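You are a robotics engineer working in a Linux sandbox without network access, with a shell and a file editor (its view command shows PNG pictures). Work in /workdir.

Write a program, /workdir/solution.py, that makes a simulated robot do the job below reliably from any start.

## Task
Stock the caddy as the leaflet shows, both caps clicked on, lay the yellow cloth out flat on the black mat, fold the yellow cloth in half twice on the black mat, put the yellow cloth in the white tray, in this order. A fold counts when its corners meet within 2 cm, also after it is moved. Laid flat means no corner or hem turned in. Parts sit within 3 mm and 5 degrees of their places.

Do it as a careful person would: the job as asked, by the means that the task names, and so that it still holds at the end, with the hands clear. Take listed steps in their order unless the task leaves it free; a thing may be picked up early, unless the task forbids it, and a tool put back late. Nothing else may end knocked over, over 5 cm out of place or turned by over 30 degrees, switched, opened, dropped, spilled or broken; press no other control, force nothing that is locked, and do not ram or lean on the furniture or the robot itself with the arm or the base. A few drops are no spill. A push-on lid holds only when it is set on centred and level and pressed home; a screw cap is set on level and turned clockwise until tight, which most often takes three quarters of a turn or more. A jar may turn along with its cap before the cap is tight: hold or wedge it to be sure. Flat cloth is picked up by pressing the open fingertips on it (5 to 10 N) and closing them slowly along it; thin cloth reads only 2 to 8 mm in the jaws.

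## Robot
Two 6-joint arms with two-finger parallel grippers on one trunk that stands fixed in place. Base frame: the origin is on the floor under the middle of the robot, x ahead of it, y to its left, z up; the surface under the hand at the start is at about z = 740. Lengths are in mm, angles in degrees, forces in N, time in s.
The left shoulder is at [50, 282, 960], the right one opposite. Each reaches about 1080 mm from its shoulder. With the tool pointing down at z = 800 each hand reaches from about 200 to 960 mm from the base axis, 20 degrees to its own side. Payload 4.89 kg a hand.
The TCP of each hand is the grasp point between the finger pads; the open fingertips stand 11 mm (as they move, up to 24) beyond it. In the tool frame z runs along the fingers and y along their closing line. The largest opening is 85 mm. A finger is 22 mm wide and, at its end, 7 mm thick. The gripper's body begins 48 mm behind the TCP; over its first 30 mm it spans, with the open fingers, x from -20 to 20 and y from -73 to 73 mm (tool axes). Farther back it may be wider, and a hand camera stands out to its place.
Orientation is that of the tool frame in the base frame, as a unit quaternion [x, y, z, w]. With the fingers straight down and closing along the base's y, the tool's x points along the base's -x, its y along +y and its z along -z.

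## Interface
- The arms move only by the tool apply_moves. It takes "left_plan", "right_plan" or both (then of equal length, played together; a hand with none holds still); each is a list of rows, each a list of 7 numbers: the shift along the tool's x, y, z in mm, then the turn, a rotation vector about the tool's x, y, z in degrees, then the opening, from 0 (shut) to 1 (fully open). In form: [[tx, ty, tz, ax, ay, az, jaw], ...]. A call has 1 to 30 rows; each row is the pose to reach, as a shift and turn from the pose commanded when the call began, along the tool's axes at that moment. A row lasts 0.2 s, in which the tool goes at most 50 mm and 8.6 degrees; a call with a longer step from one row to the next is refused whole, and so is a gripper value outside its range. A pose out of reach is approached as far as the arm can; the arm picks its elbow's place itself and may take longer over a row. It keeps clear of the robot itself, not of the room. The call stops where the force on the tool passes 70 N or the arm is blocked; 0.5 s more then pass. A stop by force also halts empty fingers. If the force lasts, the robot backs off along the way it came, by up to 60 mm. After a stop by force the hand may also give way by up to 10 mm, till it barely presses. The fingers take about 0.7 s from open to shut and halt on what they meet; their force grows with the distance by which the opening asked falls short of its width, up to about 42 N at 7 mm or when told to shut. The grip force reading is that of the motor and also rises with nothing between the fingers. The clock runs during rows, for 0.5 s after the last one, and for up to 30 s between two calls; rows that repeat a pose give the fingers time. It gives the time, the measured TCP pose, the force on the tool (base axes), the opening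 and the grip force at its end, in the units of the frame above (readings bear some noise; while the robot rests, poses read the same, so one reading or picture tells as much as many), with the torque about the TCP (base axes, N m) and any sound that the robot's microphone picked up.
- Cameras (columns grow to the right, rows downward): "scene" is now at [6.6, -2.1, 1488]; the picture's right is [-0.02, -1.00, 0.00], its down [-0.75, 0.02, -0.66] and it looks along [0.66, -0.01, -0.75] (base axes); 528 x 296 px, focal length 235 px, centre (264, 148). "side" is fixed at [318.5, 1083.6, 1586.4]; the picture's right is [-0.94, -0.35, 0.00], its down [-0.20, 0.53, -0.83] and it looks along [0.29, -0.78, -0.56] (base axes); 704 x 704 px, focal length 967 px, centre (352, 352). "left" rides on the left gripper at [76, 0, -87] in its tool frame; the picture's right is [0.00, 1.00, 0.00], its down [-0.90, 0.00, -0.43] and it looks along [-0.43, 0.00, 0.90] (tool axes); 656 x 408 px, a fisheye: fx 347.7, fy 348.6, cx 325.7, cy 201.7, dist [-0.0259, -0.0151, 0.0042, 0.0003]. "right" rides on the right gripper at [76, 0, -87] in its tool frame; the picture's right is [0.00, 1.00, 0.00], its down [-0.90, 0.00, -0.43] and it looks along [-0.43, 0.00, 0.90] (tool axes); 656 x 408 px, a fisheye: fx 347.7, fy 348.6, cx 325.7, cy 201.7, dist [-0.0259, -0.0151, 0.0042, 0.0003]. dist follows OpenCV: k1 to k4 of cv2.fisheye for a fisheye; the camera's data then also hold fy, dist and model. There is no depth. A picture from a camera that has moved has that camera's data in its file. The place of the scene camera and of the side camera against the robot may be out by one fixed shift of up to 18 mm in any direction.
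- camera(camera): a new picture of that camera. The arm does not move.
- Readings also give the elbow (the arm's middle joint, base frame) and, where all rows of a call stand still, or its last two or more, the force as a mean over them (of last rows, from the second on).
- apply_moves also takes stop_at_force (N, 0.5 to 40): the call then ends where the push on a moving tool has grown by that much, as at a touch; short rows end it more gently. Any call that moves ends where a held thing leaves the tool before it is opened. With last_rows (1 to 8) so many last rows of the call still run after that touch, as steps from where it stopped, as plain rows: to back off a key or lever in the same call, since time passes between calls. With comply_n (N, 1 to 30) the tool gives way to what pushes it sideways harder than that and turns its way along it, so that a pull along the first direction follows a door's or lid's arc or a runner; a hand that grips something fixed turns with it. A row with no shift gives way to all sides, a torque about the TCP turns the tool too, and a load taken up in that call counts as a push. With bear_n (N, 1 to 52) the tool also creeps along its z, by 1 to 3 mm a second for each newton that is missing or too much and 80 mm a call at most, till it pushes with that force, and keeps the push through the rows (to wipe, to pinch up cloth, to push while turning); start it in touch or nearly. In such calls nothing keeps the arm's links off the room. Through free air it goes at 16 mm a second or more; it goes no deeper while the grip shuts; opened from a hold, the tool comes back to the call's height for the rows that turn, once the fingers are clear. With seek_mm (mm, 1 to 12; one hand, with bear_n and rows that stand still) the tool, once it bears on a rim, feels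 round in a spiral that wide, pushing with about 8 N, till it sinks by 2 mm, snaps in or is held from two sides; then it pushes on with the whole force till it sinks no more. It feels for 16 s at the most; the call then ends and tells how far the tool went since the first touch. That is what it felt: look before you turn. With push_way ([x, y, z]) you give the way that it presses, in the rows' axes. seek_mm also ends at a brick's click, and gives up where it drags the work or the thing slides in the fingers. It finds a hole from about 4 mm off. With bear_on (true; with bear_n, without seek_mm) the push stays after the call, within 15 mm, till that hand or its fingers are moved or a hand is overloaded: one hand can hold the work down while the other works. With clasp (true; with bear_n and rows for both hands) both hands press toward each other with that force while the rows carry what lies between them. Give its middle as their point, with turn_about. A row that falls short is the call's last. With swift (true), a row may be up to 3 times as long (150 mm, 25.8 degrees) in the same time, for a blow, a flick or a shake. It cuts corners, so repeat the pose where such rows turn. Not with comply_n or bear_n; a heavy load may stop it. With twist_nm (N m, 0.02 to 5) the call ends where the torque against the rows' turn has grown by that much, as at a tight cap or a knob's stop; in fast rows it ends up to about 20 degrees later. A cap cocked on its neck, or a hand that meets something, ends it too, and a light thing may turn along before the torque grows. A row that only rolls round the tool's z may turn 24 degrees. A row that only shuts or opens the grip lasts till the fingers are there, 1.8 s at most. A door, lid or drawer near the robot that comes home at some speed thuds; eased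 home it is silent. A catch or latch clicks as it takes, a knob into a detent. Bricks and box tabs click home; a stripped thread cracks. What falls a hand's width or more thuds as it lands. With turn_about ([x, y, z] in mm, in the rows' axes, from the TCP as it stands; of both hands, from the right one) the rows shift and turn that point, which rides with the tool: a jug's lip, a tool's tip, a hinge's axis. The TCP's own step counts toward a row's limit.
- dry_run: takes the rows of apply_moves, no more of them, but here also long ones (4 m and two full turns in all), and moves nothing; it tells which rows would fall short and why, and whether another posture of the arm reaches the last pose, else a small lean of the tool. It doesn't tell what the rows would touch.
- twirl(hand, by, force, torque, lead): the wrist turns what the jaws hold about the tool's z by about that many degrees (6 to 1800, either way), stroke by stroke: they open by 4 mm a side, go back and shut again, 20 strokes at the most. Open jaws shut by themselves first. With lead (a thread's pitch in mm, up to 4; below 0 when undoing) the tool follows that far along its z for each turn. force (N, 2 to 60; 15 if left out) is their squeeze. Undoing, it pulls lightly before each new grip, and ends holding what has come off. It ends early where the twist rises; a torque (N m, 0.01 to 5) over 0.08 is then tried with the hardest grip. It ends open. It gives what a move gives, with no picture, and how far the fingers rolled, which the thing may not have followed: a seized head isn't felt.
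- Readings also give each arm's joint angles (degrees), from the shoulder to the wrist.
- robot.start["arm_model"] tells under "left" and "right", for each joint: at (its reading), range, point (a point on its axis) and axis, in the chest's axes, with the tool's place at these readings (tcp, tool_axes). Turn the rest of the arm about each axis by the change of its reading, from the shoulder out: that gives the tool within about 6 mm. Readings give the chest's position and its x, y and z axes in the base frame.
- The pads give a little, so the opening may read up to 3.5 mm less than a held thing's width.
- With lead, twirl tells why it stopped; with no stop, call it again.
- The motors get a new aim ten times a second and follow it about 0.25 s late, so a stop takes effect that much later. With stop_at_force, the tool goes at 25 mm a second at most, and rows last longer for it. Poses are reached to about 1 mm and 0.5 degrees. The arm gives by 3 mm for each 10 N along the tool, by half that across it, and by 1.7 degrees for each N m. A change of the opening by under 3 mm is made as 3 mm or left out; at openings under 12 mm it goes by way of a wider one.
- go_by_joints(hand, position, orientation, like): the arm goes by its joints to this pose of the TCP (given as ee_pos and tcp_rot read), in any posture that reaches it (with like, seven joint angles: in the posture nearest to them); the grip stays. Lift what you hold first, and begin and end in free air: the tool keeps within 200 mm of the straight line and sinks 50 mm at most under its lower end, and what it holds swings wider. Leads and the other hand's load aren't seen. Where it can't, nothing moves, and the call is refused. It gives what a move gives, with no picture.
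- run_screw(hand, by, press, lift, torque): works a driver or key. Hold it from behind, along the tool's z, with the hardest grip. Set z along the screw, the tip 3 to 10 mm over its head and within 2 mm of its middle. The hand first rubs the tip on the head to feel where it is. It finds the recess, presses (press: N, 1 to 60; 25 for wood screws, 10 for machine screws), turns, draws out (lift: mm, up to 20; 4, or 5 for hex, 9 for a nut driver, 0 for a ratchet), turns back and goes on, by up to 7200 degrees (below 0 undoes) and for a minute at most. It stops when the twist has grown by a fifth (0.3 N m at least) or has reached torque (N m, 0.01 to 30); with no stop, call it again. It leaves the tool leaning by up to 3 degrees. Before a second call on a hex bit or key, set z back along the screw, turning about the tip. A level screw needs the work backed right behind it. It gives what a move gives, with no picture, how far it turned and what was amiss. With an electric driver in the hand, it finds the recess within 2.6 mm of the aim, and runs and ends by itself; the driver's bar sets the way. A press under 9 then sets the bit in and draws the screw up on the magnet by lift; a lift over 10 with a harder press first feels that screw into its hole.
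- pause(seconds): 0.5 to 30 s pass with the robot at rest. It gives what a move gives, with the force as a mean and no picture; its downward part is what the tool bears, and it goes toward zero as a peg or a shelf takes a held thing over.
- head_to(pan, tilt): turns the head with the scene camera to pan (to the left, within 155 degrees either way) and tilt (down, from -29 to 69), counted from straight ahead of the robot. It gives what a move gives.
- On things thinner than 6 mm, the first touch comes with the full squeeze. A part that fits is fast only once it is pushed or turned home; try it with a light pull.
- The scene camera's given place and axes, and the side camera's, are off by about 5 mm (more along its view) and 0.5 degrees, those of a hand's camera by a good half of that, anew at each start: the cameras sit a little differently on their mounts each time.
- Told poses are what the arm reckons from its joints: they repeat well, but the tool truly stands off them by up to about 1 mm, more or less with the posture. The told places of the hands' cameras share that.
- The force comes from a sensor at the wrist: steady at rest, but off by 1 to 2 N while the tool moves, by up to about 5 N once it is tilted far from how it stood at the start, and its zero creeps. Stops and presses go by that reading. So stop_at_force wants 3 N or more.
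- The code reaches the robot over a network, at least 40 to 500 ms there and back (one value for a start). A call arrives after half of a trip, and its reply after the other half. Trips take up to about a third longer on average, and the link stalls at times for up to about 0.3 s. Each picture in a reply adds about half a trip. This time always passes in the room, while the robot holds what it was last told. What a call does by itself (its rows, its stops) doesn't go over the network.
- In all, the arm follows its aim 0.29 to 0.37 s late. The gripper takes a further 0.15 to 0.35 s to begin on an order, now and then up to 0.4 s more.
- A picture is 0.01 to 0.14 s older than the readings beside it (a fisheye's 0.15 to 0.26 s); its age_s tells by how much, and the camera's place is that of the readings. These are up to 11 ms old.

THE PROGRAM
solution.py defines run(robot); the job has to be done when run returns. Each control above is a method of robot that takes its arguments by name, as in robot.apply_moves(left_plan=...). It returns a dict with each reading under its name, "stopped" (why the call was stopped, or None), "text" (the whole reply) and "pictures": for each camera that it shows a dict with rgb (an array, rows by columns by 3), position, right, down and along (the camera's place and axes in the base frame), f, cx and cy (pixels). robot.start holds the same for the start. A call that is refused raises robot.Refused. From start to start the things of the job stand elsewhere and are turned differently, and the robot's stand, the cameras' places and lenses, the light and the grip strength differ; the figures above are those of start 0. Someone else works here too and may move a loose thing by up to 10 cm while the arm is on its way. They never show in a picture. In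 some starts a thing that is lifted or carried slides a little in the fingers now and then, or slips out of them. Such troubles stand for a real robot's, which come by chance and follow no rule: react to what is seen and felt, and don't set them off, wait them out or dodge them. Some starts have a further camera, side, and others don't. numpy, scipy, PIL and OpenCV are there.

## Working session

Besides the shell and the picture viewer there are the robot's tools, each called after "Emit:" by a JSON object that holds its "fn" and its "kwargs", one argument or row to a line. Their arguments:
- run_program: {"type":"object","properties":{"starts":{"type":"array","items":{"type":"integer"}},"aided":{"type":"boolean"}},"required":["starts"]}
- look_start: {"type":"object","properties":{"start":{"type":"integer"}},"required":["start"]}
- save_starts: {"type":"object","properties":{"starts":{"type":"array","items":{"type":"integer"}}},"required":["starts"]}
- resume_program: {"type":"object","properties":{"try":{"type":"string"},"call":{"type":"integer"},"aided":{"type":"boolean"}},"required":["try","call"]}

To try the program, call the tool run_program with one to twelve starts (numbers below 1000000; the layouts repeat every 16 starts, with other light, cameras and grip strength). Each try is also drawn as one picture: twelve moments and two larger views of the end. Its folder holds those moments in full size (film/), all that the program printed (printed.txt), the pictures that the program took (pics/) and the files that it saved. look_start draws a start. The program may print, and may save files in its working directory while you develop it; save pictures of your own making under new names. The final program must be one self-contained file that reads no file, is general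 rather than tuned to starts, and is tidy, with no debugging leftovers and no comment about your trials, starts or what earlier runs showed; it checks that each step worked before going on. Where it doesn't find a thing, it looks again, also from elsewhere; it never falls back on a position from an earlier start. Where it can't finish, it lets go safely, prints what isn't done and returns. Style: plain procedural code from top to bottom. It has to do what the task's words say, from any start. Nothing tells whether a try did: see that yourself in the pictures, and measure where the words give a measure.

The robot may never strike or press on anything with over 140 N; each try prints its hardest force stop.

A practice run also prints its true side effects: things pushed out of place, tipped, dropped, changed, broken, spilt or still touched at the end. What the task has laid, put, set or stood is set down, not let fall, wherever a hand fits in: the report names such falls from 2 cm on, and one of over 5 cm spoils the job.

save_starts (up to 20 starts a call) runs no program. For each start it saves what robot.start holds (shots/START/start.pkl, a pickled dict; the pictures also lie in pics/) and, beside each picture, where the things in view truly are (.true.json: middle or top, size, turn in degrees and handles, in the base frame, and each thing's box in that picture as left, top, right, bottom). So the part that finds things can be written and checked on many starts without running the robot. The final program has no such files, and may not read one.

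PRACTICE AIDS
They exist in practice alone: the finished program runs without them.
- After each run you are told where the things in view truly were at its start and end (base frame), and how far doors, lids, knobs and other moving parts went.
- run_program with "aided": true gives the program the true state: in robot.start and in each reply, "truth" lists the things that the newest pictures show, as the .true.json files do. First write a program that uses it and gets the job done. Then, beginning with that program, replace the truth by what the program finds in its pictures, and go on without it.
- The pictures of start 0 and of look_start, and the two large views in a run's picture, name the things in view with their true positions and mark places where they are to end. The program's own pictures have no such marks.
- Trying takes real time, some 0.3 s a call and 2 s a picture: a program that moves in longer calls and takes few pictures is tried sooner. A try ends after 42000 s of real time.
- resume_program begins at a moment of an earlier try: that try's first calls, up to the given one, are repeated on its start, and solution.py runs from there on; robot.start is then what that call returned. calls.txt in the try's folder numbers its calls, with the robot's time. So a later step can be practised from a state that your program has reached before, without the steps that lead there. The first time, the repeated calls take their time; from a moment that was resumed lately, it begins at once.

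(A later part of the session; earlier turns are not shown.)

Emit:
{"fn": "run_program", "kwargs": {
  "starts": [308,309,310,311,312,313,314,315,316,319,326,327],
  "aided": true
}}

```text
start 308: the program ran to its end; ended at 1278 s after 568 calls; force stops 1, the hardest at 96 N; side effects: polish cloth is still touched; picture: runs/127_start308/film.png
truly, at the start (base frame, mm): cleaning caddy middle [605.0, 376.0, 756.0], turned -113.0 degrees; screen spray middle [434.0, 412.0, 792.0], turned 98.0 degrees; dusting brush middle [440.0, 339.0, 787.0], turned 55.0 degrees; swab tube middle [496.0, 359.0, 773.0], turned -36.0 degrees; spray cap middle [350.0, 437.0, 754.0], turned -151.0 degrees; swab tube top middle [504.0, 408.0, 750.0], turned -60.0 degrees; yellow cloth middle [838.0, -318.0, 760.0], its own corners [[835.0, -335.0, 741.0], [942.0, -280.0, 742.0], [858.0, -372.0, 768.0], [723.0, -353.0, 741.0]], 22% lying open; black mat top [584.0, 41.0, 742.0], turned -86.0 degrees; white tray top [540.0, -329.0, 744.0], turned -86.0 degrees; white tray middle [540.0, -329.0, 752.0], turned -86.0 degrees; bit packet middle [622.0, -503.0, 748.0], turned 0.0 degrees; pick tin middle [717.0, -496.0, 748.0], turned -86.0 degrees; battery packet middle [503.0, -512.0, 748.0], turned 7.0 degrees
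truly, at the end (base frame, mm): cleaning caddy middle [605.0, 376.0, 756.0], turned -113.0 degrees; screen spray middle [623.0, 418.0, 797.0], turned 97.0 degrees; dusting brush middle [604.0, 373.0, 793.0], turned 70.0 degrees; swab tube middle [587.0, 332.0, 779.0], turned -39.0 degrees; spray cap middle [623.0, 418.0, 840.0], turned -153.0 degrees; swab tube top middle [587.0, 332.0, 813.0], turned -66.0 degrees; yellow cloth middle [465.0, -337.0, 812.0], its own corners [[531.0, -223.0, 758.0], [529.0, -383.0, 748.0], [434.0, -384.0, 998.0], [506.0, -390.0, 745.0]], 23% lying open; black mat top [584.0, 41.0, 742.0], turned -86.0 degrees; white tray top [540.0, -329.0, 744.0], turned -86.0 degrees; battery packet middle [503.0, -512.0, 748.0], turned 7.0 degrees; white tray middle [540.0, -329.0, 752.0], turned -86.0 degrees; bit packet middle [622.0, -503.0, 748.0], turned 0.0 degrees; teal kit box inner wall middle [606.0, -628.0, 741.0], turned to -0.0 degrees (shut 90.0, open 0.0); teal kit box right front ear middle [483.0, -696.0, 741.0], turned to -0.0 degrees (shut 90.0, open 0.0); teal kit box wall top middle [608.0, -657.0, 741.0], turned to -0.0 degrees (shut 90.0, open 0.0); pick tin middle [717.0, -496.0, 748.0], turned -86.0 degrees
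truly, parts that move: teal kit box inner wall turns from 90 (shut) to 0 (open) degrees: -0 at the start, -0 to -0 on the way, -0 at the end; teal kit box right front ear turns from 90 (shut) to 0 (open) degrees: -0 at the start, -0 to -0 on the way, -0 at the end; teal kit box wall top turns from 90 (shut) to 0 (open) degrees: -0 at the start, -0 to -0 on the way, -0 at the end; teal kit box left front ear turns from 90 (shut) to 0 (open) degrees: -0 at the start, -0 to -0 on the way, -0 at the end; teal kit box front wall turns from 90 (shut) to 0 (open) degrees: -0 at the start, -0 to -0 on the way, -0 at the end
Stopped: the cloth could not be laid out flat. Not done: laying out the cloth, folding it and putting it in the tray.

start 309: the program ran to its end; ended at 1662 s after 738 calls; force stops 0; side effects: none; picture: runs/127_start309/film.png
truly, at the start (base frame, mm): cleaning caddy middle [638.0, 447.0, 756.0], turned -91.0 degrees; screen spray middle [776.0, 437.0, 792.0], turned -93.0 degrees; dusting brush middle [450.0, 435.0, 787.0], turned 81.0 degrees; swab tube middle [708.0, 440.0, 773.0], turned 35.0 degrees; spray cap middle [514.0, 379.0, 754.0], turned -151.0 degrees; swab tube top middle [737.0, 530.0, 750.0], turned 170.0 degrees; yellow cloth middle [933.0, -240.0, 761.0], its own corners [[910.0, -261.0, 741.0], [1008.0, -211.0, 742.0], [933.0, -291.0, 778.0], [852.0, -307.0, 741.0]], 20% lying open; black mat top [654.0, 117.0, 742.0], turned -87.0 degrees; white tray top [607.0, -252.0, 744.0], turned -87.0 degrees; white tray middle [607.0, -252.0, 752.0], turned -87.0 degrees; bit packet middle [687.0, -427.0, 748.0], turned -1.0 degrees; battery packet middle [567.0, -434.0, 748.0], turned 6.0 degrees; pick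 tin middle [782.0, -421.0, 748.0], turned -87.0 degrees
truly, at the end (base frame, mm): cleaning caddy middle [638.0, 447.0, 756.0], turned -91.0 degrees; screen spray middle [639.0, 494.0, 797.0], turned -134.0 degrees; dusting brush middle [638.0, 445.0, 793.0], turned 81.0 degrees; swab tube middle [637.0, 399.0, 779.0], turned -34.0 degrees; spray cap middle [639.0, 494.0, 840.0], turned -152.0 degrees; swab tube top middle [637.0, 399.0, 813.0], turned 95.0 degrees; yellow cloth middle [613.0, -258.0, 749.0], its own corners [[539.0, -193.0, 750.0], [539.0, -195.0, 753.0], [545.0, -185.0, 754.0], [538.0, -197.0, 750.0]], 26% lying open; black mat top [654.0, 117.0, 742.0], turned -87.0 degrees; white tray top [607.0, -252.0, 744.0], turned -87.0 degrees; battery packet middle [567.0, -434.0, 748.0], turned 6.0 degrees; teal kit box right front ear middle [546.0, -618.0, 741.0], turned to -0.0 degrees (shut 90.0, open 0.0); bit packet middle [687.0, -427.0, 748.0], turned -1.0 degrees; white tray middle [607.0, -252.0, 752.0], turned -87.0 degrees; teal kit box inner wall middle [670.0, -552.0, 741.0], turned to -0.0 degrees (shut 90.0, open 0.0); teal kit box wall top middle [672.0, -581.0, 741.0], turned to -0.0 degrees (shut 90.0, open 0.0); teal kit box front wall middle [673.0, -610.0, 741.0], turned to -0.0 degrees (shut 90.0, open 0.0)
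truly, parts that move: teal kit box right front ear turns from 90 (shut) to 0 (open) degrees: -0 at the start, -0 to -0 on the way, -0 at the end; teal kit box inner wall turns from 90 (shut) to 0 (open) degrees: -0 at the start, -0 to -0 on the way, -0 at the end; teal kit box wall top turns from 90 (shut) to 0 (open) degrees: -0 at the start, -0 to -0 on the way, -0 at the end; teal kit box front wall turns from 90 (shut) to 0 (open) degrees: -0 at the start, -0 to -0 on the way, -0 at the end; teal kit box left front ear turns from 90 (shut) to 0 (open) degrees: -0 at the start, -0 to -0 on the way, -0 at the end
Done.

start 310: the program ran to its end; ended at 857 s after 398 calls; force stops 0; side effects: none; picture: runs/127_start310/film.png
truly, at the start (base frame, mm): cleaning caddy middle [575.0, 273.0, 758.0], turned 92.0 degrees; screen spray middle [444.0, 349.0, 792.0], turned -5.0 degrees; dusting brush middle [384.0, 336.0, 787.0], turned -24.0 degrees; swab tube middle [483.0, 403.0, 773.0], turned 154.0 degrees; spray cap middle [559.0, 406.0, 754.0], turned 136.0 degrees; swab tube top middle [789.0, 355.0, 750.0], turned 104.0 degrees; yellow cloth middle [755.0, -411.0, 769.0], its own corners [[744.0, -405.0, 741.0], [828.0, -366.0, 744.0], [693.0, -391.0, 748.0], [647.0, -396.0, 742.0]], 20% lying open; black mat top [558.0, -3.0, 742.0], turned -97.0 degrees; white tray top [445.0, -357.0, 744.0], turned -97.0 degrees; white tray middle [445.0, -357.0, 752.0], turned -97.0 degrees; pick tin middle [587.0, -555.0, 748.0], turned -97.0 degrees; bit packet middle [493.0, -544.0, 748.0], turned -11.0 degrees
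truly, at the end (base frame, mm): cleaning caddy middle [575.0, 273.0, 758.0], turned 93.0 degrees; screen spray middle [578.0, 226.0, 800.0], turned 46.0 degrees; dusting brush middle [574.0, 275.0, 794.0], turned -24.0 degrees; swab tube middle [573.0, 319.0, 780.0], turned 155.0 degrees; spray cap middle [578.0, 227.0, 842.0], turned 137.0 degrees; swab tube top middle [573.0, 320.0, 813.0], turned 106.0 degrees; yellow cloth middle [449.0, -360.0, 748.0], its own corners [[383.0, -283.0, 747.0], [387.0, -283.0, 749.0], [383.0, -288.0, 749.0], [383.0, -287.0, 745.0]], 27% lying open; black mat top [558.0, -3.0, 742.0], turned -97.0 degrees; white tray top [445.0, -357.0, 744.0], turned -97.0 degrees; white tray middle [445.0, -357.0, 752.0], turned -97.0 degrees; battery packet middle [374.0, -529.0, 748.0], turned -4.0 degrees; bit packet middle [493.0, -544.0, 748.0], turned -11.0 degrees; pick tin middle [587.0, -555.0, 748.0], turned -97.0 degrees; teal kit box inner wall middle [453.0, -664.0, 741.0], turned to -0.0 degrees (shut 90.0, open 0.0); teal kit box wall top middle [450.0, -692.0, 741.0], turned to -0.0 degrees (shut 90.0, open 0.0); teal kit box front wall middle [447.0, -721.0, 741.0], turned to -0.0 degrees (shut 90.0, open 0.0)
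truly, parts that move: teal kit box inner wall turns from 90 (shut) to 0 (open) degrees: -0 at the start, -0 to -0 on the way, -0 at the end; teal kit box wall top turns from 90 (shut) to 0 (open) degrees: -0 at the start, -0 to -0 on the way, -0 at the end; teal kit box front wall turns from 90 (shut) to 0 (open) degrees: -0 at the start, -0 to -0 on the way, -0 at the end; teal kit box left front ear turns from 90 (shut) to 0 (open) degrees: -0 at the start, -0 to -0 on the way, -0 at the end; teal kit box right front ear turns from 90 (shut) to 0 (open) degrees: -0 at the start, -0 to -0 on the way, -0 at the end
Done.

start 311: the program ran to its end; ended at 1201 s after 537 calls; force stops 0; side effects: none; picture: runs/127_start311/film.png
truly, at the start (base frame, mm): cleaning caddy middle [762.0, 356.0, 756.0], turned -176.0 degrees; screen spray middle [602.0, 297.0, 792.0], turned -162.0 degrees; dusting brush middle [596.0, 376.0, 787.0], turned -50.0 degrees; swab tube middle [529.0, 302.0, 773.0], turned -17.0 degrees; spray cap middle [476.0, 247.0, 754.0], turned -140.0 degrees; swab tube top middle [539.0, 361.0, 750.0], turned 76.0 degrees; yellow cloth middle [883.0, -337.0, 763.0], its own corners [[873.0, -345.0, 741.0], [982.0, -318.0, 742.0], [879.0, -392.0, 774.0], [778.0, -367.0, 741.0]], 23% lying open; black mat top [697.0, -37.0, 742.0], turned -90.0 degrees; white tray top [626.0, -402.0, 744.0], turned -90.0 degrees; white tray middle [626.0, -402.0, 752.0], turned -90.0 degrees
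truly, at the end (base frame, mm): cleaning caddy middle [763.0, 356.0, 756.0], turned -176.0 degrees; screen spray middle [810.0, 359.0, 797.0], turned -121.0 degrees; dusting brush middle [761.0, 355.0, 793.0], turned -50.0 degrees; swab tube middle [716.0, 352.0, 779.0], turned -17.0 degrees; spray cap middle [810.0, 359.0, 840.0], turned -133.0 degrees; swab tube top middle [716.0, 352.0, 813.0], turned 78.0 degrees; yellow cloth middle [634.0, -417.0, 749.0], its own corners [[568.0, -343.0, 745.0], [578.0, -359.0, 749.0], [584.0, -333.0, 752.0], [566.0, -349.0, 747.0]], 27% lying open; black mat top [697.0, -37.0, 742.0], turned -90.0 degrees; white tray top [626.0, -402.0, 744.0], turned -90.0 degrees; battery packet middle [576.0, -582.0, 748.0], turned 3.0 degrees; white tray middle [626.0, -402.0, 752.0], turned -90.0 degrees; bit packet middle [696.0, -582.0, 748.0], turned -4.0 degrees; teal kit box right front ear middle [542.0, -764.0, 741.0], turned to -0.0 degrees (shut 90.0, open 0.0); teal kit box inner wall middle [670.0, -706.0, 741.0], turned to -0.0 degrees (shut 90.0, open 0.0)
truly, parts that move: teal kit box right front ear turns from 90 (shut) to 0 (open) degrees: -0 at the start, -0 to -0 on the way, -0 at the end; teal kit box inner wall turns from 90 (shut) to 0 (open) degrees: -0 at the start, -0 to -0 on the way, -0 at the end; teal kit box wall top turns from 90 (shut) to 0 (open) degrees: -0 at the start, -0 to -0 on the way, -0 at the end; teal kit box front wall turns from 90 (shut) to 0 (open) degrees: -0 at the start, -0 to -0 on the way, -0 at the end
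Done.

start 312: the program ran to its end; ended at 733 s after 367 calls; force stops 0; side effects: none; picture: runs/127_start312/film.png
truly, at the start (base frame, mm): cleaning caddy middle [664.0, 370.0, 758.0], turned -174.0 degrees; screen spray middle [504.0, 373.0, 792.0], turned -68.0 degrees; dusting brush middle [439.0, 490.0, 787.0], turned -144.0 degrees; swab tube middle [437.0, 438.0, 773.0], turned 3.0 degrees; spray cap middle [390.0, 396.0, 754.0], turned 176.0 degrees; swab tube top middle [689.0, 496.0, 750.0], turned -33.0 degrees; yellow cloth middle [835.0, -195.0, 763.0], its own corners [[826.0, -211.0, 741.0], [935.0, -186.0, 741.0], [865.0, -206.0, 800.0], [724.0, -208.0, 741.0]], 22% lying open; black mat top [595.0, 105.0, 742.0], turned -84.0 degrees; white tray top [563.0, -265.0, 744.0], turned -84.0 degrees; white tray middle [563.0, -265.0, 752.0], turned -84.0 degrees; leaflet middle [951.0, 165.0, 873.0], turned -83.0 degrees; bit packet middle [650.0, -437.0, 748.0], turned 2.0 degrees; battery packet middle [531.0, -449.0, 748.0], turned 9.0 degrees; pick tin middle [745.0, -428.0, 748.0], turned -84.0 degrees
truly, at the end (base frame, mm): cleaning caddy middle [665.0, 370.0, 758.0], turned -174.0 degrees; screen spray middle [712.0, 377.0, 799.0], turned -69.0 degrees; dusting brush middle [662.0, 371.0, 794.0], turned 156.0 degrees; swab tube middle [618.0, 367.0, 781.0], turned 3.0 degrees; spray cap middle [712.0, 379.0, 842.0], turned 174.0 degrees; swab tube top middle [618.0, 369.0, 814.0], turned -36.0 degrees; yellow cloth middle [572.0, -269.0, 748.0], its own corners [[497.0, -206.0, 745.0], [497.0, -208.0, 747.0], [500.0, -200.0, 749.0], [497.0, -211.0, 760.0]], 25% lying open; black mat top [595.0,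 105.0, 742.0], turned -84.0 degrees; white tray top [563.0, -265.0, 744.0], turned -84.0 degrees; battery packet middle [531.0, -449.0, 748.0], turned 9.0 degrees; bit packet middle [650.0, -437.0, 748.0], turned 2.0 degrees; teal kit box right front ear middle [517.0, -634.0, 741.0], turned to -0.0 degrees (shut 90.0, open 0.0); white tray middle [563.0, -265.0, 752.0], turned -84.0 degrees; teal kit box inner wall middle [638.0, -563.0, 741.0], turned to -0.0 degrees (shut 90.0, open 0.0); teal kit box wall top middle [641.0, -592.0, 741.0], turned to -0.0 degrees (shut 90.0, open 0.0); teal kit box front wall middle [644.0, -621.0, 741.0], turned to -0.0 degrees (shut 90.0, open 0.0)
truly, parts that move: teal kit box right front ear turns from 90 (shut) to 0 (open) degrees: -0 at the start, -0 to -0 on the way, -0 at the end; teal kit box inner wall turns from 90 (shut) to 0 (open) degrees: -0 at the start, -0 to -0 on the way, -0 at the end; teal kit box wall top turns from 90 (shut) to 0 (open) degrees: -0 at the start, -0 to -0 on the way, -0 at the end; teal kit box front wall turns from 90 (shut) to 0 (open) degrees: -0 at the start, -0 to -0 on the way, -0 at the end
Done.

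start 313: the program ran to its end; ended at 850 s after 400 calls; force stops 0; side effects: none; picture: runs/127_start313/film.png
truly, at the start (base frame, mm): cleaning caddy middle [606.0, 279.0, 756.0], turned -42.0 degrees; screen spray middle [373.0, 345.0, 792.0], turned 1.0 degrees; dusting brush middle [487.0, 252.0, 787.0], turned 44.0 degrees; swab tube middle [698.0, 179.0, 773.0], turned 6.0 degrees; spray cap middle [400.0, 204.0, 754.0], turned -92.0 degrees; swab tube top middle [405.0, 256.0, 750.0], turned -113.0 degrees; yellow cloth middle [755.0, -367.0, 760.0], its own corners [[737.0, -380.0, 741.0], [836.0, -323.0, 742.0], [739.0, -433.0, 755.0], [671.0, -440.0, 743.0]], 19% lying open; black mat top [556.0, -87.0, 742.0], turned -88.0 degrees; white tray top [498.0, -454.0, 744.0], turned -88.0 degrees; white tray middle [498.0, -454.0, 752.0], turned -88.0 degrees; bit packet middle [574.0, -631.0, 748.0], turned -2.0 degrees; pick tin middle [668.0, -628.0, 748.0], turned -88.0 degrees; battery packet middle [454.0, -635.0, 748.0], turned 5.0 degrees
truly, at the end (base frame, mm): cleaning caddy middle [606.0, 279.0, 756.0], turned -42.0 degrees; screen spray middle [572.0, 311.0, 797.0], turned 2.0 degrees; dusting brush middle [609.0, 277.0, 793.0], turned 53.0 degrees; swab tube middle [641.0, 247.0, 779.0], turned 4.0 degrees; spray cap middle [572.0, 311.0, 840.0], turned -58.0 degrees; swab tube top middle [641.0, 247.0, 813.0], turned -117.0 degrees; yellow cloth middle [507.0, -460.0, 748.0], its own corners [[436.0, -390.0, 745.0], [436.0, -393.0, 747.0], [439.0, -386.0, 748.0], [435.0, -393.0, 753.0]], 26% lying open; black mat top [556.0, -87.0, 742.0], turned -88.0 degrees; white tray top [498.0, -454.0, 744.0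], turned -88.0 degrees; white tray middle [498.0, -454.0, 752.0], turned -88.0 degrees; battery packet middle [454.0, -635.0, 748.0], turned 5.0 degrees; bit packet middle [574.0, -631.0, 748.0], turned -2.0 degrees; pick tin middle [668.0, -628.0, 748.0], turned -88.0 degrees; teal kit box inner wall middle [553.0, -756.0, 741.0], turned to -0.0 degrees (shut 90.0, open 0.0); teal kit box wall top middle [553.0, -785.0, 741.0], turned to -0.0 degrees (shut 90.0, open 0.0)
truly, parts that move: teal kit box inner wall turns from 90 (shut) to 0 (open) degrees: -0 at the start, -0 to -0 on the way, -0 at the end; teal kit box wall top turns from 90 (shut) to 0 (open) degrees: -0 at the start, -0 to -0 on the way, -0 at the end; teal kit box left front ear turns from 90 (shut) to 0 (open) degrees: -0 at the start, -0 to -0 on the way, -0 at the end; teal kit box front wall turns from 90 (shut) to 0 (open) degrees: -0 at the start, -0 to -0 on the way, -0 at the end; teal kit box right front ear turns from 90 (shut) to 0 (open) degrees: -0 at the start, -0 to -0 on the way, -0 at the end
Done.

start 314: the program ran to its end; ended at 730 s after 363 calls; force stops 0; side effects: none; picture: runs/127_start314/film.png
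truly, at the start (base frame, mm): cleaning caddy middle [627.0, 406.0, 756.0], turned -164.0 degrees; screen spray middle [761.0, 353.0, 792.0], turned 1.0 degrees; dusting brush middle [484.0, 330.0, 787.0], turned -70.0 degrees; swab tube middle [700.0, 296.0, 773.0], turned 176.0 degrees; spray cap middle [567.0, 301.0, 754.0], turned 152.0 degrees; swab tube top middle [476.0, 413.0, 750.0], turned 157.0 degrees; yellow cloth middle [932.0, -305.0, 765.0], its own corners [[919.0, -321.0, 742.0], [1030.0, -302.0, 742.0], [907.0, -366.0, 741.0], [839.0, -339.0, 741.0]], 19% lying open; black mat top [652.0, 14.0, 742.0], turned -88.0 degrees; white tray top [597.0, -354.0, 744.0], turned -88.0 degrees; white tray middle [597.0, -354.0, 752.0], turned -88.0 degrees; bit packet middle [675.0, -531.0, 748.0], turned -2.0 degrees; battery packet middle [555.0, -536.0, 748.0], turned 5.0 degrees; pick tin middle [770.0, -527.0, 748.0], turned -88.0 degrees; leaflet middle [1001.0, 31.0, 873.0], turned -86.0 degrees
truly, at the end (base frame, mm): cleaning caddy middle [627.0, 406.0, 756.0], turned -164.0 degrees; screen spray middle [673.0, 418.0, 797.0], turned 1.0 degrees; dusting brush middle [625.0, 405.0, 793.0], turned -70.0 degrees; swab tube middle [583.0, 392.0, 779.0], turned 176.0 degrees; spray cap middle [673.0, 418.0, 840.0], turned 131.0 degrees; swab tube top middle [583.0, 392.0, 813.0], turned 152.0 degrees; yellow cloth middle [608.0, -367.0, 750.0], its own corners [[545.0, -294.0, 745.0], [548.0, -293.0, 749.0], [545.0, -289.0, 752.0], [535.0, -297.0, 754.0]], 26% lying open; black mat top [652.0, 14.0, 742.0], turned -88.0 degrees; white tray top [597.0, -354.0, 744.0], turned -88.0 degrees; battery packet middle [555.0, -536.0, 748.0], turned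 5.0 degrees; white tray middle [597.0, -354.0, 752.0], turned -88.0 degrees; bit packet middle [675.0, -531.0, 748.0], turned -2.0 degrees; teal kit box right front ear middle [530.0, -719.0, 741.0], turned to -0.0 degrees (shut 90.0, open 0.0); teal kit box inner wall middle [655.0, -656.0, 741.0], turned to -0.0 degrees (shut 90.0, open 0.0); teal kit box wall top middle [656.0, -684.0, 741.0], turned to -0.0 degrees (shut 90.0, open 0.0); pick tin middle [770.0, -527.0, 748.0], turned -88.0 degrees
truly, parts that move: teal kit box right front ear turns from 90 (shut) to 0 (open) degrees: -0 at the start, -0 to -0 on the way, -0 at the end; teal kit box inner wall turns from 90 (shut) to 0 (open) degrees: -0 at the start, -0 to -0 on the way, -0 at the end; teal kit box wall top turns from 90 (shut) to 0 (open) degrees: -0 at the start, -0 to -0 on the way, -0 at the end; teal kit box left front ear turns from 90 (shut) to 0 (open) degrees: -0 at the start, -0 to -0 on the way, -0 at the end; teal kit box front wall turns from 90 (shut) to 0 (open) degrees: -0 at the start, -0 to -0 on the way, -0 at the end
Stopped: the white tray was not found. Not done: laying out the cloth, folding it and putting it in the tray.

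start 315: the program ran to its end; ended at 886 s after 416 calls; force stops 0; side effects: none; picture: runs/127_start315/film.png
truly, at the start (base frame, mm): cleaning caddy middle [624.0, 347.0, 758.0], turned -39.0 degrees; screen spray middle [757.0, 410.0, 792.0], turned 102.0 degrees; dusting brush middle [837.0, 482.0, 787.0], turned 87.0 degrees; swab tube middle [496.0, 387.0, 773.0], turned -35.0 degrees; spray cap middle [579.0, 457.0, 754.0], turned 111.0 degrees; swab tube top middle [524.0, 451.0, 750.0], turned 31.0 degrees; yellow cloth middle [916.0, -341.0, 761.0], its own corners [[905.0, -341.0, 741.0], [1033.0, -357.0, 742.0], [865.0, -395.0, 768.0], [814.0, -316.0, 741.0]], 22% lying open; black mat top [692.0, 84.0, 742.0], turned -90.0 degrees; white tray top [624.0, -281.0, 744.0], turned -90.0 degrees; white tray middle [624.0, -281.0, 752.0], turned -90.0 degrees; bit packet middle [695.0, -461.0, 748.0], turned -4.0 degrees; battery packet middle [575.0, -462.0, 748.0], turned 3.0 degrees; pick tin middle [790.0, -460.0, 748.0], turned -90.0 degrees; teal kit box inner wall middle [671.0, -585.0, 741.0], turned to -0.0 degrees (shut 90.0, open 0.0); teal kit box wall top middle [671.0, -614.0, 741.0], turned to -0.0 degrees (shut 90.0, open 0.0)
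truly, at the end (base frame, mm): cleaning caddy middle [624.0, 347.0, 758.0], turned -39.0 degrees; screen spray middle [588.0, 378.0, 798.0], turned 99.0 degrees; dusting brush middle [625.0, 347.0, 794.0], turned 78.0 degrees; swab tube middle [661.0, 319.0, 781.0], turned -35.0 degrees; spray cap middle [588.0, 379.0, 841.0], turned -56.0 degrees; swab tube top middle [661.0, 320.0, 815.0], turned -174.0 degrees; yellow cloth middle [632.0, -282.0, 748.0], its own corners [[567.0, -207.0, 745.0], [568.0, -209.0, 747.0], [564.0, -207.0, 749.0], [563.0, -211.0, 750.0]], 26% lying open; black mat top [692.0, 84.0, 742.0], turned -90.0 degrees; white tray top [624.0, -281.0, 744.0], turned -90.0 degrees; battery packet middle [575.0, -462.0, 748.0], turned 3.0 degrees; teal kit box right front ear middle [544.0, -644.0, 741.0], turned to -0.0 degrees (shut 90.0, open 0.0); white tray middle [624.0, -281.0, 752.0], turned -90.0 degrees; bit packet middle [695.0, -461.0, 748.0], turned -4.0 degrees; teal kit box inner wall middle [671.0, -585.0, 741.0], turned to -0.0 degrees (shut 90.0, open 0.0); teal kit box wall top middle [671.0, -614.0, 741.0], turned to -0.0 degrees (shut 90.0, open 0.0); teal kit box front wall middle [672.0, -643.0, 741.0], turned to -0.0 degrees (shut 90.0, open 0.0)
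truly, parts that move: teal kit box inner wall turns from 90 (shut) to 0 (open) degrees: -0 at the start, -0 to -0 on the way, -0 at the end; teal kit box wall top turns from 90 (shut) to 0 (open) degrees: -0 at the start, -0 to -0 on the way, -0 at the end; teal kit box right front ear turns from 90 (shut) to 0 (open) degrees: -0 at the start, -0 to -0 on the way, -0 at the end; teal kit box front wall turns from 90 (shut) to 0 (open) degrees: -0 at the start, -0 to -0 on the way, -0 at the end; teal kit box left front ear turns from 90 (shut) to 0 (open) degrees: -0 at the start, -0 to -0 on the way, -0 at the end
Done.

start 316: the program ran to its end; ended at 1059 s after 518 calls; force stops 0; side effects: none; picture: runs/127_start316/film.png
truly, at the start (base frame, mm): cleaning caddy middle [772.0, 423.0, 756.0], turned -150.0 degrees; screen spray middle [655.0, 368.0, 792.0], turned -106.0 degrees; dusting brush middle [443.0, 408.0, 787.0], turned 29.0 degrees; swab tube middle [428.0, 331.0, 773.0], turned -173.0 degrees; spray cap middle [544.0, 409.0, 754.0], turned -91.0 degrees; swab tube top middle [552.0, 459.0, 750.0], turned 160.0 degrees; yellow cloth middle [827.0, -258.0, 762.0], its own corners [[810.0, -275.0, 741.0], [918.0, -250.0, 742.0], [744.0, -300.0, 756.0], [725.0, -297.0, 741.0]], 17% lying open; black mat top [621.0, 53.0, 742.0], turned -87.0 degrees; white tray top [568.0, -315.0, 744.0], turned -87.0 degrees; white tray middle [568.0, -315.0, 752.0], turned -87.0 degrees; battery packet middle [527.0, -497.0, 748.0], turned 6.0 degrees; bit packet middle [647.0, -491.0, 748.0], turned -1.0 degrees
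truly, at the end (base frame, mm): cleaning caddy middle [772.0, 423.0, 756.0], turned -150.0 degrees; screen spray middle [813.0, 446.0, 797.0], turned -105.0 degrees; dusting brush middle [769.0, 422.0, 793.0], turned 29.0 degrees; swab tube middle [731.0, 399.0, 779.0], turned -173.0 degrees; spray cap middle [813.0, 446.0, 840.0], turned 13.0 degrees; swab tube top middle [731.0, 399.0, 813.0], turned 161.0 degrees; yellow cloth middle [575.0, -321.0, 748.0], its own corners [[504.0, -252.0, 745.0], [503.0, -258.0, 756.0], [503.0, -249.0, 749.0], [505.0, -254.0, 748.0]], 25% lying open; black mat top [621.0, 53.0, 742.0], turned -87.0 degrees; white tray top [568.0, -315.0, 744.0], turned -87.0 degrees; battery packet middle [527.0, -497.0, 748.0], turned 6.0 degrees; white tray middle [568.0, -315.0, 752.0], turned -87.0 degrees; bit packet middle [647.0, -491.0, 748.0], turned -1.0 degrees; teal kit box right front ear middle [503.0, -680.0, 741.0], turned to -0.0 degrees (shut 90.0, open 0.0); teal kit box inner wall middle [628.0, -616.0, 741.0], turned to -0.0 degrees (shut 90.0, open 0.0); teal kit box wall top middle [629.0, -645.0, 741.0], turned to -0.0 degrees (shut 90.0, open 0.0); teal kit box front wall middle [630.0, -674.0, 741.0], turned to -0.0 degrees (shut 90.0, open 0.0)
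truly, parts that move: teal kit box right front ear turns from 90 (shut) to 0 (open) degrees: -0 at the start, -0 to -0 on the way, -0 at the end; teal kit box inner wall turns from 90 (shut) to 0 (open) degrees: -0 at the start, -0 to -0 on the way, -0 at the end; teal kit box wall top turns from 90 (shut) to 0 (open) degrees: -0 at the start, -0 to -0 on the way, -0 at the end; teal kit box front wall turns from 90 (shut) to 0 (open) degrees: -0 at the start, -0 to -0 on the way, -0 at the end; teal kit box left front ear turns from 90 (shut) to 0 (open) degrees: -0 at the start, -0 to -0 on the way, -0 at the end
Done.

start 319: the program ran to its end; ended at 698 s after 354 calls; force stops 0; side effects: none; picture: runs/127_start319/film.png
truly, at the start (base frame, mm): cleaning caddy middle [550.0, 444.0, 756.0], turned -81.0 degrees; screen spray middle [352.0, 342.0, 792.0], turned -21.0 degrees; dusting brush middle [625.0, 437.0, 787.0], turned -32.0 degrees; swab tube middle [418.0, 347.0, 773.0], turned 76.0 degrees; spray cap middle [478.0, 422.0, 754.0], turned 66.0 degrees; swab tube top middle [388.0, 451.0, 750.0], turned -26.0 degrees; yellow cloth middle [877.0, -245.0, 762.0], its own corners [[864.0, -262.0, 742.0], [975.0, -243.0, 742.0], [850.0, -294.0, 756.0], [776.0, -287.0, 741.0]], 19% lying open; black mat top [599.0, 79.0, 742.0], turned -84.0 degrees; white tray top [567.0, -291.0, 744.0], turned -84.0 degrees; white tray middle [567.0, -291.0, 752.0], turned -84.0 degrees; battery packet middle [535.0, -475.0, 748.0], turned 9.0 degrees; bit packet middle [655.0, -463.0, 748.0], turned 2.0 degrees; leaflet middle [942.0, 180.0, 873.0], turned -82.0 degrees
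truly, at the end (base frame, mm): cleaning caddy middle [550.0, 444.0, 756.0], turned -81.0 degrees; screen spray middle [543.0, 490.0, 797.0], turned -61.0 degrees; dusting brush middle [550.0, 441.0, 793.0], turned -98.0 degrees; swab tube middle [558.0, 397.0, 779.0], turned 71.0 degrees; spray cap middle [543.0, 490.0, 840.0], turned 141.0 degrees; swab tube top middle [558.0, 397.0, 813.0], turned -33.0 degrees; yellow cloth middle [575.0, -295.0, 748.0], its own corners [[502.0, -231.0, 745.0], [499.0, -232.0, 748.0], [500.0, -227.0, 748.0], [496.0, -238.0, 753.0]], 26% lying open; black mat top [599.0, 79.0, 742.0], turned -84.0 degrees; white tray top [567.0, -291.0, 744.0], turned -84.0 degrees; battery packet middle [535.0, -475.0, 748.0], turned 9.0 degrees; white tray middle [567.0, -291.0, 752.0], turned -84.0 degrees; bit packet middle [655.0, -463.0, 748.0], turned 2.0 degrees; teal kit box right front ear middle [521.0, -660.0, 741.0], turned to -0.0 degrees (shut 90.0, open 0.0); teal kit box inner wall middle [642.0, -589.0, 741.0], turned to -0.0 degrees (shut 90.0, open 0.0); teal kit box wall top middle [645.0, -617.0, 741.0], turned to -0.0 degrees (shut 90.0, open 0.0); teal kit box front wall middle [648.0, -647.0, 741.0], turned to -0.0 degrees (shut 90.0, open 0.0)
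truly, parts that move: teal kit box right front ear turns from 90 (shut) to 0 (open) degrees: -0 at the start, -0 to -0 on the way, -0 at the end; teal kit box inner wall turns from 90 (shut) to 0 (open) degrees: -0 at the start, -0 to -0 on the way, -0 at the end; teal kit box wall top turns from 90 (shut) to 0 (open) degrees: -0 at the start, -0 to -0 on the way, -0 at the end; teal kit box front wall turns from 90 (shut) to 0 (open) degrees: -0 at the start, -0 to -0 on the way, -0 at the end; teal kit box left front ear turns from 90 (shut) to 0 (open) degrees: -0 at the start, -0 to -0 on the way, -0 at the end
Done.

start 326: the program ran to its end; ended at 930 s after 400 calls; force stops 0; side effects: none; picture: runs/127_start326/film.png
truly, at the start (base frame, mm): cleaning caddy middle [575.0, 273.0, 758.0], turned 92.0 degrees; screen spray middle [444.0, 349.0, 792.0], turned -5.0 degrees; dusting brush middle [384.0, 336.0, 787.0], turned -24.0 degrees; swab tube middle [483.0, 403.0, 773.0], turned 154.0 degrees; spray cap middle [559.0, 406.0, 754.0], turned 136.0 degrees; swab tube top middle [789.0, 355.0, 750.0], turned 104.0 degrees; yellow cloth middle [755.0, -411.0, 769.0], its own corners [[744.0, -405.0, 741.0], [828.0, -366.0, 744.0], [693.0, -391.0, 748.0], [647.0, -396.0, 742.0]], 20% lying open; black mat top [558.0, -3.0, 742.0], turned -97.0 degrees; white tray top [445.0, -357.0, 744.0], turned -97.0 degrees; white tray middle [445.0, -357.0, 752.0], turned -97.0 degrees; pick tin middle [587.0, -555.0, 748.0], turned -97.0 degrees; bit packet middle [493.0, -544.0, 748.0], turned -11.0 degrees; battery packet middle [374.0, -529.0, 748.0], turned -4.0 degrees; leaflet middle [912.0, -9.0, 873.0], turned -99.0 degrees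; teal kit box inner wall middle [453.0, -664.0, 741.0], turned to -0.0 degrees (shut 90.0, open 0.0); teal kit box wall top middle [450.0, -692.0, 741.0], turned to -0.0 degrees (shut 90.0, open 0.0)
truly, at the end (base frame, mm): cleaning caddy middle [575.0, 273.0, 758.0], turned 93.0 degrees; screen spray middle [578.0, 226.0, 800.0], turned 46.0 degrees; dusting brush middle [575.0, 275.0, 794.0], turned -24.0 degrees; swab tube middle [573.0, 320.0, 780.0], turned 156.0 degrees; spray cap middle [578.0, 227.0, 842.0], turned 137.0 degrees; swab tube top middle [573.0, 320.0, 813.0], turned 105.0 degrees; yellow cloth middle [450.0, -365.0, 748.0], its own corners [[387.0, -287.0, 747.0], [402.0, -280.0, 749.0], [384.0, -293.0, 748.0], [388.0, -285.0, 746.0]], 27% lying open; black mat top [558.0, -3.0, 742.0], turned -97.0 degrees; white tray top [445.0, -357.0, 744.0], turned -97.0 degrees; white tray middle [445.0, -357.0, 752.0], turned -97.0 degrees; battery packet middle [374.0, -529.0, 748.0], turned -4.0 degrees; bit packet middle [493.0, -544.0, 748.0], turned -11.0 degrees; pick tin middle [587.0, -555.0, 748.0], turned -97.0 degrees; teal kit box inner wall middle [453.0, -664.0, 741.0], turned to -0.0 degrees (shut 90.0, open 0.0); teal kit box wall top middle [450.0, -692.0, 741.0], turned to -0.0 degrees (shut 90.0, open 0.0); teal kit box front wall middle [447.0, -721.0, 741.0], turned to -0.0 degrees (shut 90.0, open 0.0)
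truly, parts that move: teal kit box inner wall turns from 90 (shut) to 0 (open) degrees: -0 at the start, -0 to -0 on the way, -0 at the end; teal kit box wall top turns from 90 (shut) to 0 (open) degrees: -0 at the start, -0 to -0 on the way, -0 at the end; teal kit box front wall turns from 90 (shut) to 0 (open) degrees: -0 at the start, -0 to -0 on the way, -0 at the end; teal kit box left front ear turns from 90 (shut) to 0 (open) degrees: -0 at the start, -0 to -0 on the way, -0 at the end; teal kit box right front ear turns from 90 (shut) to 0 (open) degrees: -0 at the start, -0 to -0 on the way, -0 at the end
Done.

start 327: the program ran to its end; ended at 732 s after 359 calls; force stops 0; side effects: none; picture: runs/127_start327/film.png
truly, at the start (base frame, mm): cleaning caddy middle [762.0, 356.0, 756.0], turned -176.0 degrees; screen spray middle [602.0, 297.0, 792.0], turned -162.0 degrees; dusting brush middle [596.0, 376.0, 787.0], turned -50.0 degrees; swab tube middle [529.0, 302.0, 773.0], turned -17.0 degrees; spray cap middle [476.0, 247.0, 754.0], turned -140.0 degrees; swab tube top middle [539.0, 361.0, 750.0], turned 76.0 degrees; yellow cloth middle [883.0, -337.0, 763.0], its own corners [[873.0, -345.0, 741.0], [982.0, -318.0, 742.0], [879.0, -391.0, 774.0], [778.0, -367.0, 741.0]], 23% lying open; black mat top [697.0, -37.0, 742.0], turned -90.0 degrees; white tray top [626.0, -402.0, 744.0], turned -90.0 degrees; white tray middle [626.0, -402.0, 752.0], turned -90.0 degrees; battery packet middle [576.0, -582.0, 748.0], turned 3.0 degrees; bit packet middle [696.0, -582.0, 748.0], turned -4.0 degrees
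truly, at the end (base frame, mm): cleaning caddy middle [762.0, 356.0, 756.0], turned -176.0 degrees; screen spray middle [808.0, 359.0, 797.0], turned -122.0 degrees; dusting brush middle [760.0, 355.0, 793.0], turned -50.0 degrees; swab tube middle [716.0, 352.0, 779.0], turned -18.0 degrees; spray cap middle [808.0, 359.0, 840.0], turned -139.0 degrees; swab tube top middle [716.0, 352.0, 813.0], turned 76.0 degrees; yellow cloth middle [638.0, -406.0, 748.0], its own corners [[568.0, -334.0, 746.0], [568.0, -336.0, 749.0], [568.0, -334.0, 751.0], [569.0, -348.0, 762.0]], 27% lying open; black mat top [697.0, -37.0, 742.0], turned -90.0 degrees; white tray top [626.0, -402.0, 744.0], turned -90.0 degrees; white tray middle [626.0, -402.0, 752.0], turned -90.0 degrees; battery packet middle [576.0, -582.0, 748.0], turned 3.0 degrees; bit packet middle [696.0, -582.0, 748.0], turned -4.0 degrees; teal kit box right front ear middle [542.0, -764.0, 741.0], turned to -0.0 degrees (shut 90.0, open 0.0); teal kit box inner wall middle [670.0, -706.0, 741.0], turned to -0.0 degrees (shut 90.0, open 0.0)
truly, parts that move: teal kit box right front ear turns from 90 (shut) to 0 (open) degrees: -0 at the start, -0 to -0 on the way, -0 at the end; teal kit box inner wall turns from 90 (shut) to 0 (open) degrees: -0 at the start, -0 to -0 on the way, -0 at the end; teal kit box wall top turns from 90 (shut) to 0 (open) degrees: -0 at the start, -0 to -0 on the way, -0 at the end; teal kit box front wall turns from 90 (shut) to 0 (open) degrees: -0 at the start, -0 to -0 on the way, -0 at the end
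Done.
```

```bash
cd /workdir; python3 summ.py 127; grep -h "# tray" runs/127*/log.txt | awk '{printf "%s ", $NF}'
```

```text
308  | open r2 t4 l2 s295 t2 r2 s263 t2 l2 s260 >100@235 | fold1 LEFT@242 >99@248g294 l2r2 >51@265g9 | fold2 LEFT@272 >50@278g293 l2r2 >26@295g10 >26@307g10 | tray >27@326g16 l5r4 >27@345g10 STOP:smooth_corners/press_cloth@349 >14@363g261 | open >14@378 | open >12@387 | open >11@396 | open >12@405 | open r43 t8 l3 s289 t9 LEFT@456 >10@468 | open >11@483 | open r3 t19 t16 t14 l2 s364 t15 LEFT@531 >11@543 | open >10@552 | open >11@557 | open >10@562 | open >11@567
309  | open r2 t3 l2 s372 t16 t2 r2 s263 t3 r1 s266 t2 SHORT:hover@243 t2 l1 s379 t3 r2 s342 t18 t4 r1 s370 >36@330 | open r0 r48 r0 r49 r2 t4 l10 s262 t7 r2 s245 t16 t4 l0 t14 t14 t22 t15 >40@456 | open r3 t23 t18 t21 t15 t14 >36@503 | open r0 r48 r0 r48 r2 t6 SHORT:hover@530 t8 l2 s307 t7 r1 s239 t2 l2 s252 >98@603 | fold1 LEFT@610 >99@620g289 l2r1 >50@637g7 | fold2 LEFT@644 >51@656g291 l3r2 >26@673g16 >27@685g16 | tray LEFT@694 >27@704g16 l4r5 >26@723g15 >26@735g14
310  | open r1 LEFT@159 >56@168 | open r0 r48 r0 r48 r0 r48 r3 t2 l2 s321 t4 r2 s255 t2 l2 s268 >99@269 | fold1 LEFT@276 >99@282g291 l2r2 >51@299g5 | fold2 LEFT@306 >50@316g295 l3r2 >27@333g9 >27@345g9 | tray LEFT@354 >27@364g9 l4r5 >27@383g7 >27@395g7
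311  | open r0 r48 r2 t4 l2 s311 t2 r2 s252 t2 l2 s264 >98@256 | hem LEFT@263 >97@269 l2r2 >99@285 | open r0 r48 r0 r48 r0 r48 r3 t22 t9 l2 s285 t16 t2 r3 s310 t6 r2 s237 t2 l2 s259 >97@420 | fold1 LEFT@427 >98@433g279 l2r2 >50@450g17 | fold2 LEFT@457 >52@467g300 l3r2 >26@484g29 >26@496g29 | tray LEFT@505 >26@515g26 l6r5 >27@534g27
312  | open r2 t2 l2 s301 t2 r2 s255 t2 l2 s263 >99@234 | fold1 LEFT@241 >98@251g294 l2r2 >50@268g6 | fold2 LEFT@275 >51@285g296 l2r2 >27@302g17 >27@314g16 | tray LEFT@323 >27@333g18 l5r4 >25@352g17 >25@364g16
313  | open r3 t11 t2 l2 s368 t1 r2 s304 t2 r2 s257 t2 l2 s260 >97@271 | fold1 LEFT@278 >98@284g294 l2r2 >49@301g8 | fold2 LEFT@308 >51@318g295 l3r2 >27@335g9 >27@347g9 | tray LEFT@356 >27@362g12 l5r5 SHORT:put_away@375 SHORT:rise@376 SHORT:rise@377 SHORT:rise@378 SHORT:rise@379 >26@385g9 >26@397g9
314  | open r4 t7 t5 t5 l2 s262 t3 r2 s239 t2 l2 s254 >97@244 | fold1 LEFT@251 >98@257g296 l2r2 >52@274g9 | fold2 LEFT@281 >51@291g295 l3r2 >26@308g12 >26@320g9 | tray LEFT@329 >27@335g15 l4r5 >26@354g14
315  | open r3 t2 l2 s338 t2 r2 s249 t2 l2 s264 >99@291 | fold1 LEFT@298 >99@304g291 l2r2 >51@321g5 | fold2 LEFT@328 >50@338g295 l2r2 >26@355g7 >26@367g7 | tray >28@382g13 l4r5 >26@401g8 >26@413g8
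316  | open r0 r48 r0 r48 r2 t2 l2 s356 t2 r2 s267 t2 l2 s267 >97@364 | hem LEFT@371 >99@377 l2r2 >99@393 | fold1 LEFT@400 >98@406g293 l2r2 >51@423g7 | fold2 LEFT@430 >50@440g297 l2r2 >26@457g13 >26@469g12 | tray LEFT@478 >28@484g18 l4r4 >25@503g13 >25@515g13
319  | open r3 t5 l2 s352 t2 r2 s251 t2 l2 s259 >99@233 | fold1 LEFT@240 >99@246g292 l2r2 >51@263g7 | fold2 LEFT@270 >50@276g293 l2r2 >26@293g11 >26@305g10 | tray LEFT@314 >27@320g14 l5r4 >25@339g13 >26@351g13
326  | open r0 LEFT@159 >57@168 | open r0 r48 r0 r48 r0 r48 r2 t2 l2 s319 t2 r2 s255 t2 l2 s256 >98@270 | fold1 LEFT@277 >99@283g290 l2r2 >50@300g3 | fold2 >51@318g295 l2r2 >26@335g15 >26@347g15 | tray >27@366g22 l4r4 >27@385g22 >27@397g22
327  | open r0 r49 r2 t3 l2 s312 t2 r2 s240 t2 l2 s257 >99@238 | fold1 LEFT@245 >99@251g292 l2r2 >50@268g4 | fold2 LEFT@275 >51@281g294 l2r2 >27@298g19 >27@310g17 | tray LEFT@319 >27@325g22 l4r4 >27@344g22 >27@356g21
0.91 0.90 0.69 0.87 0.86 0.70 0.60 0.87 0.88 0.74 0.77 0.93 0.87 0.68 0.53 0.88 0.89 0.68 0.71 0.86 0.89 0.68 0.68 0.88 0.87 0.68 0.47 0.48 0.55 0.42 0.95 0.96 0.74 0.74 0.88 0.90 0.69 0.72 0.90 0.88 0.70 0.73 0.89 0.87 0.66 0.69 0.93 0.94 0.69 0.75 
```

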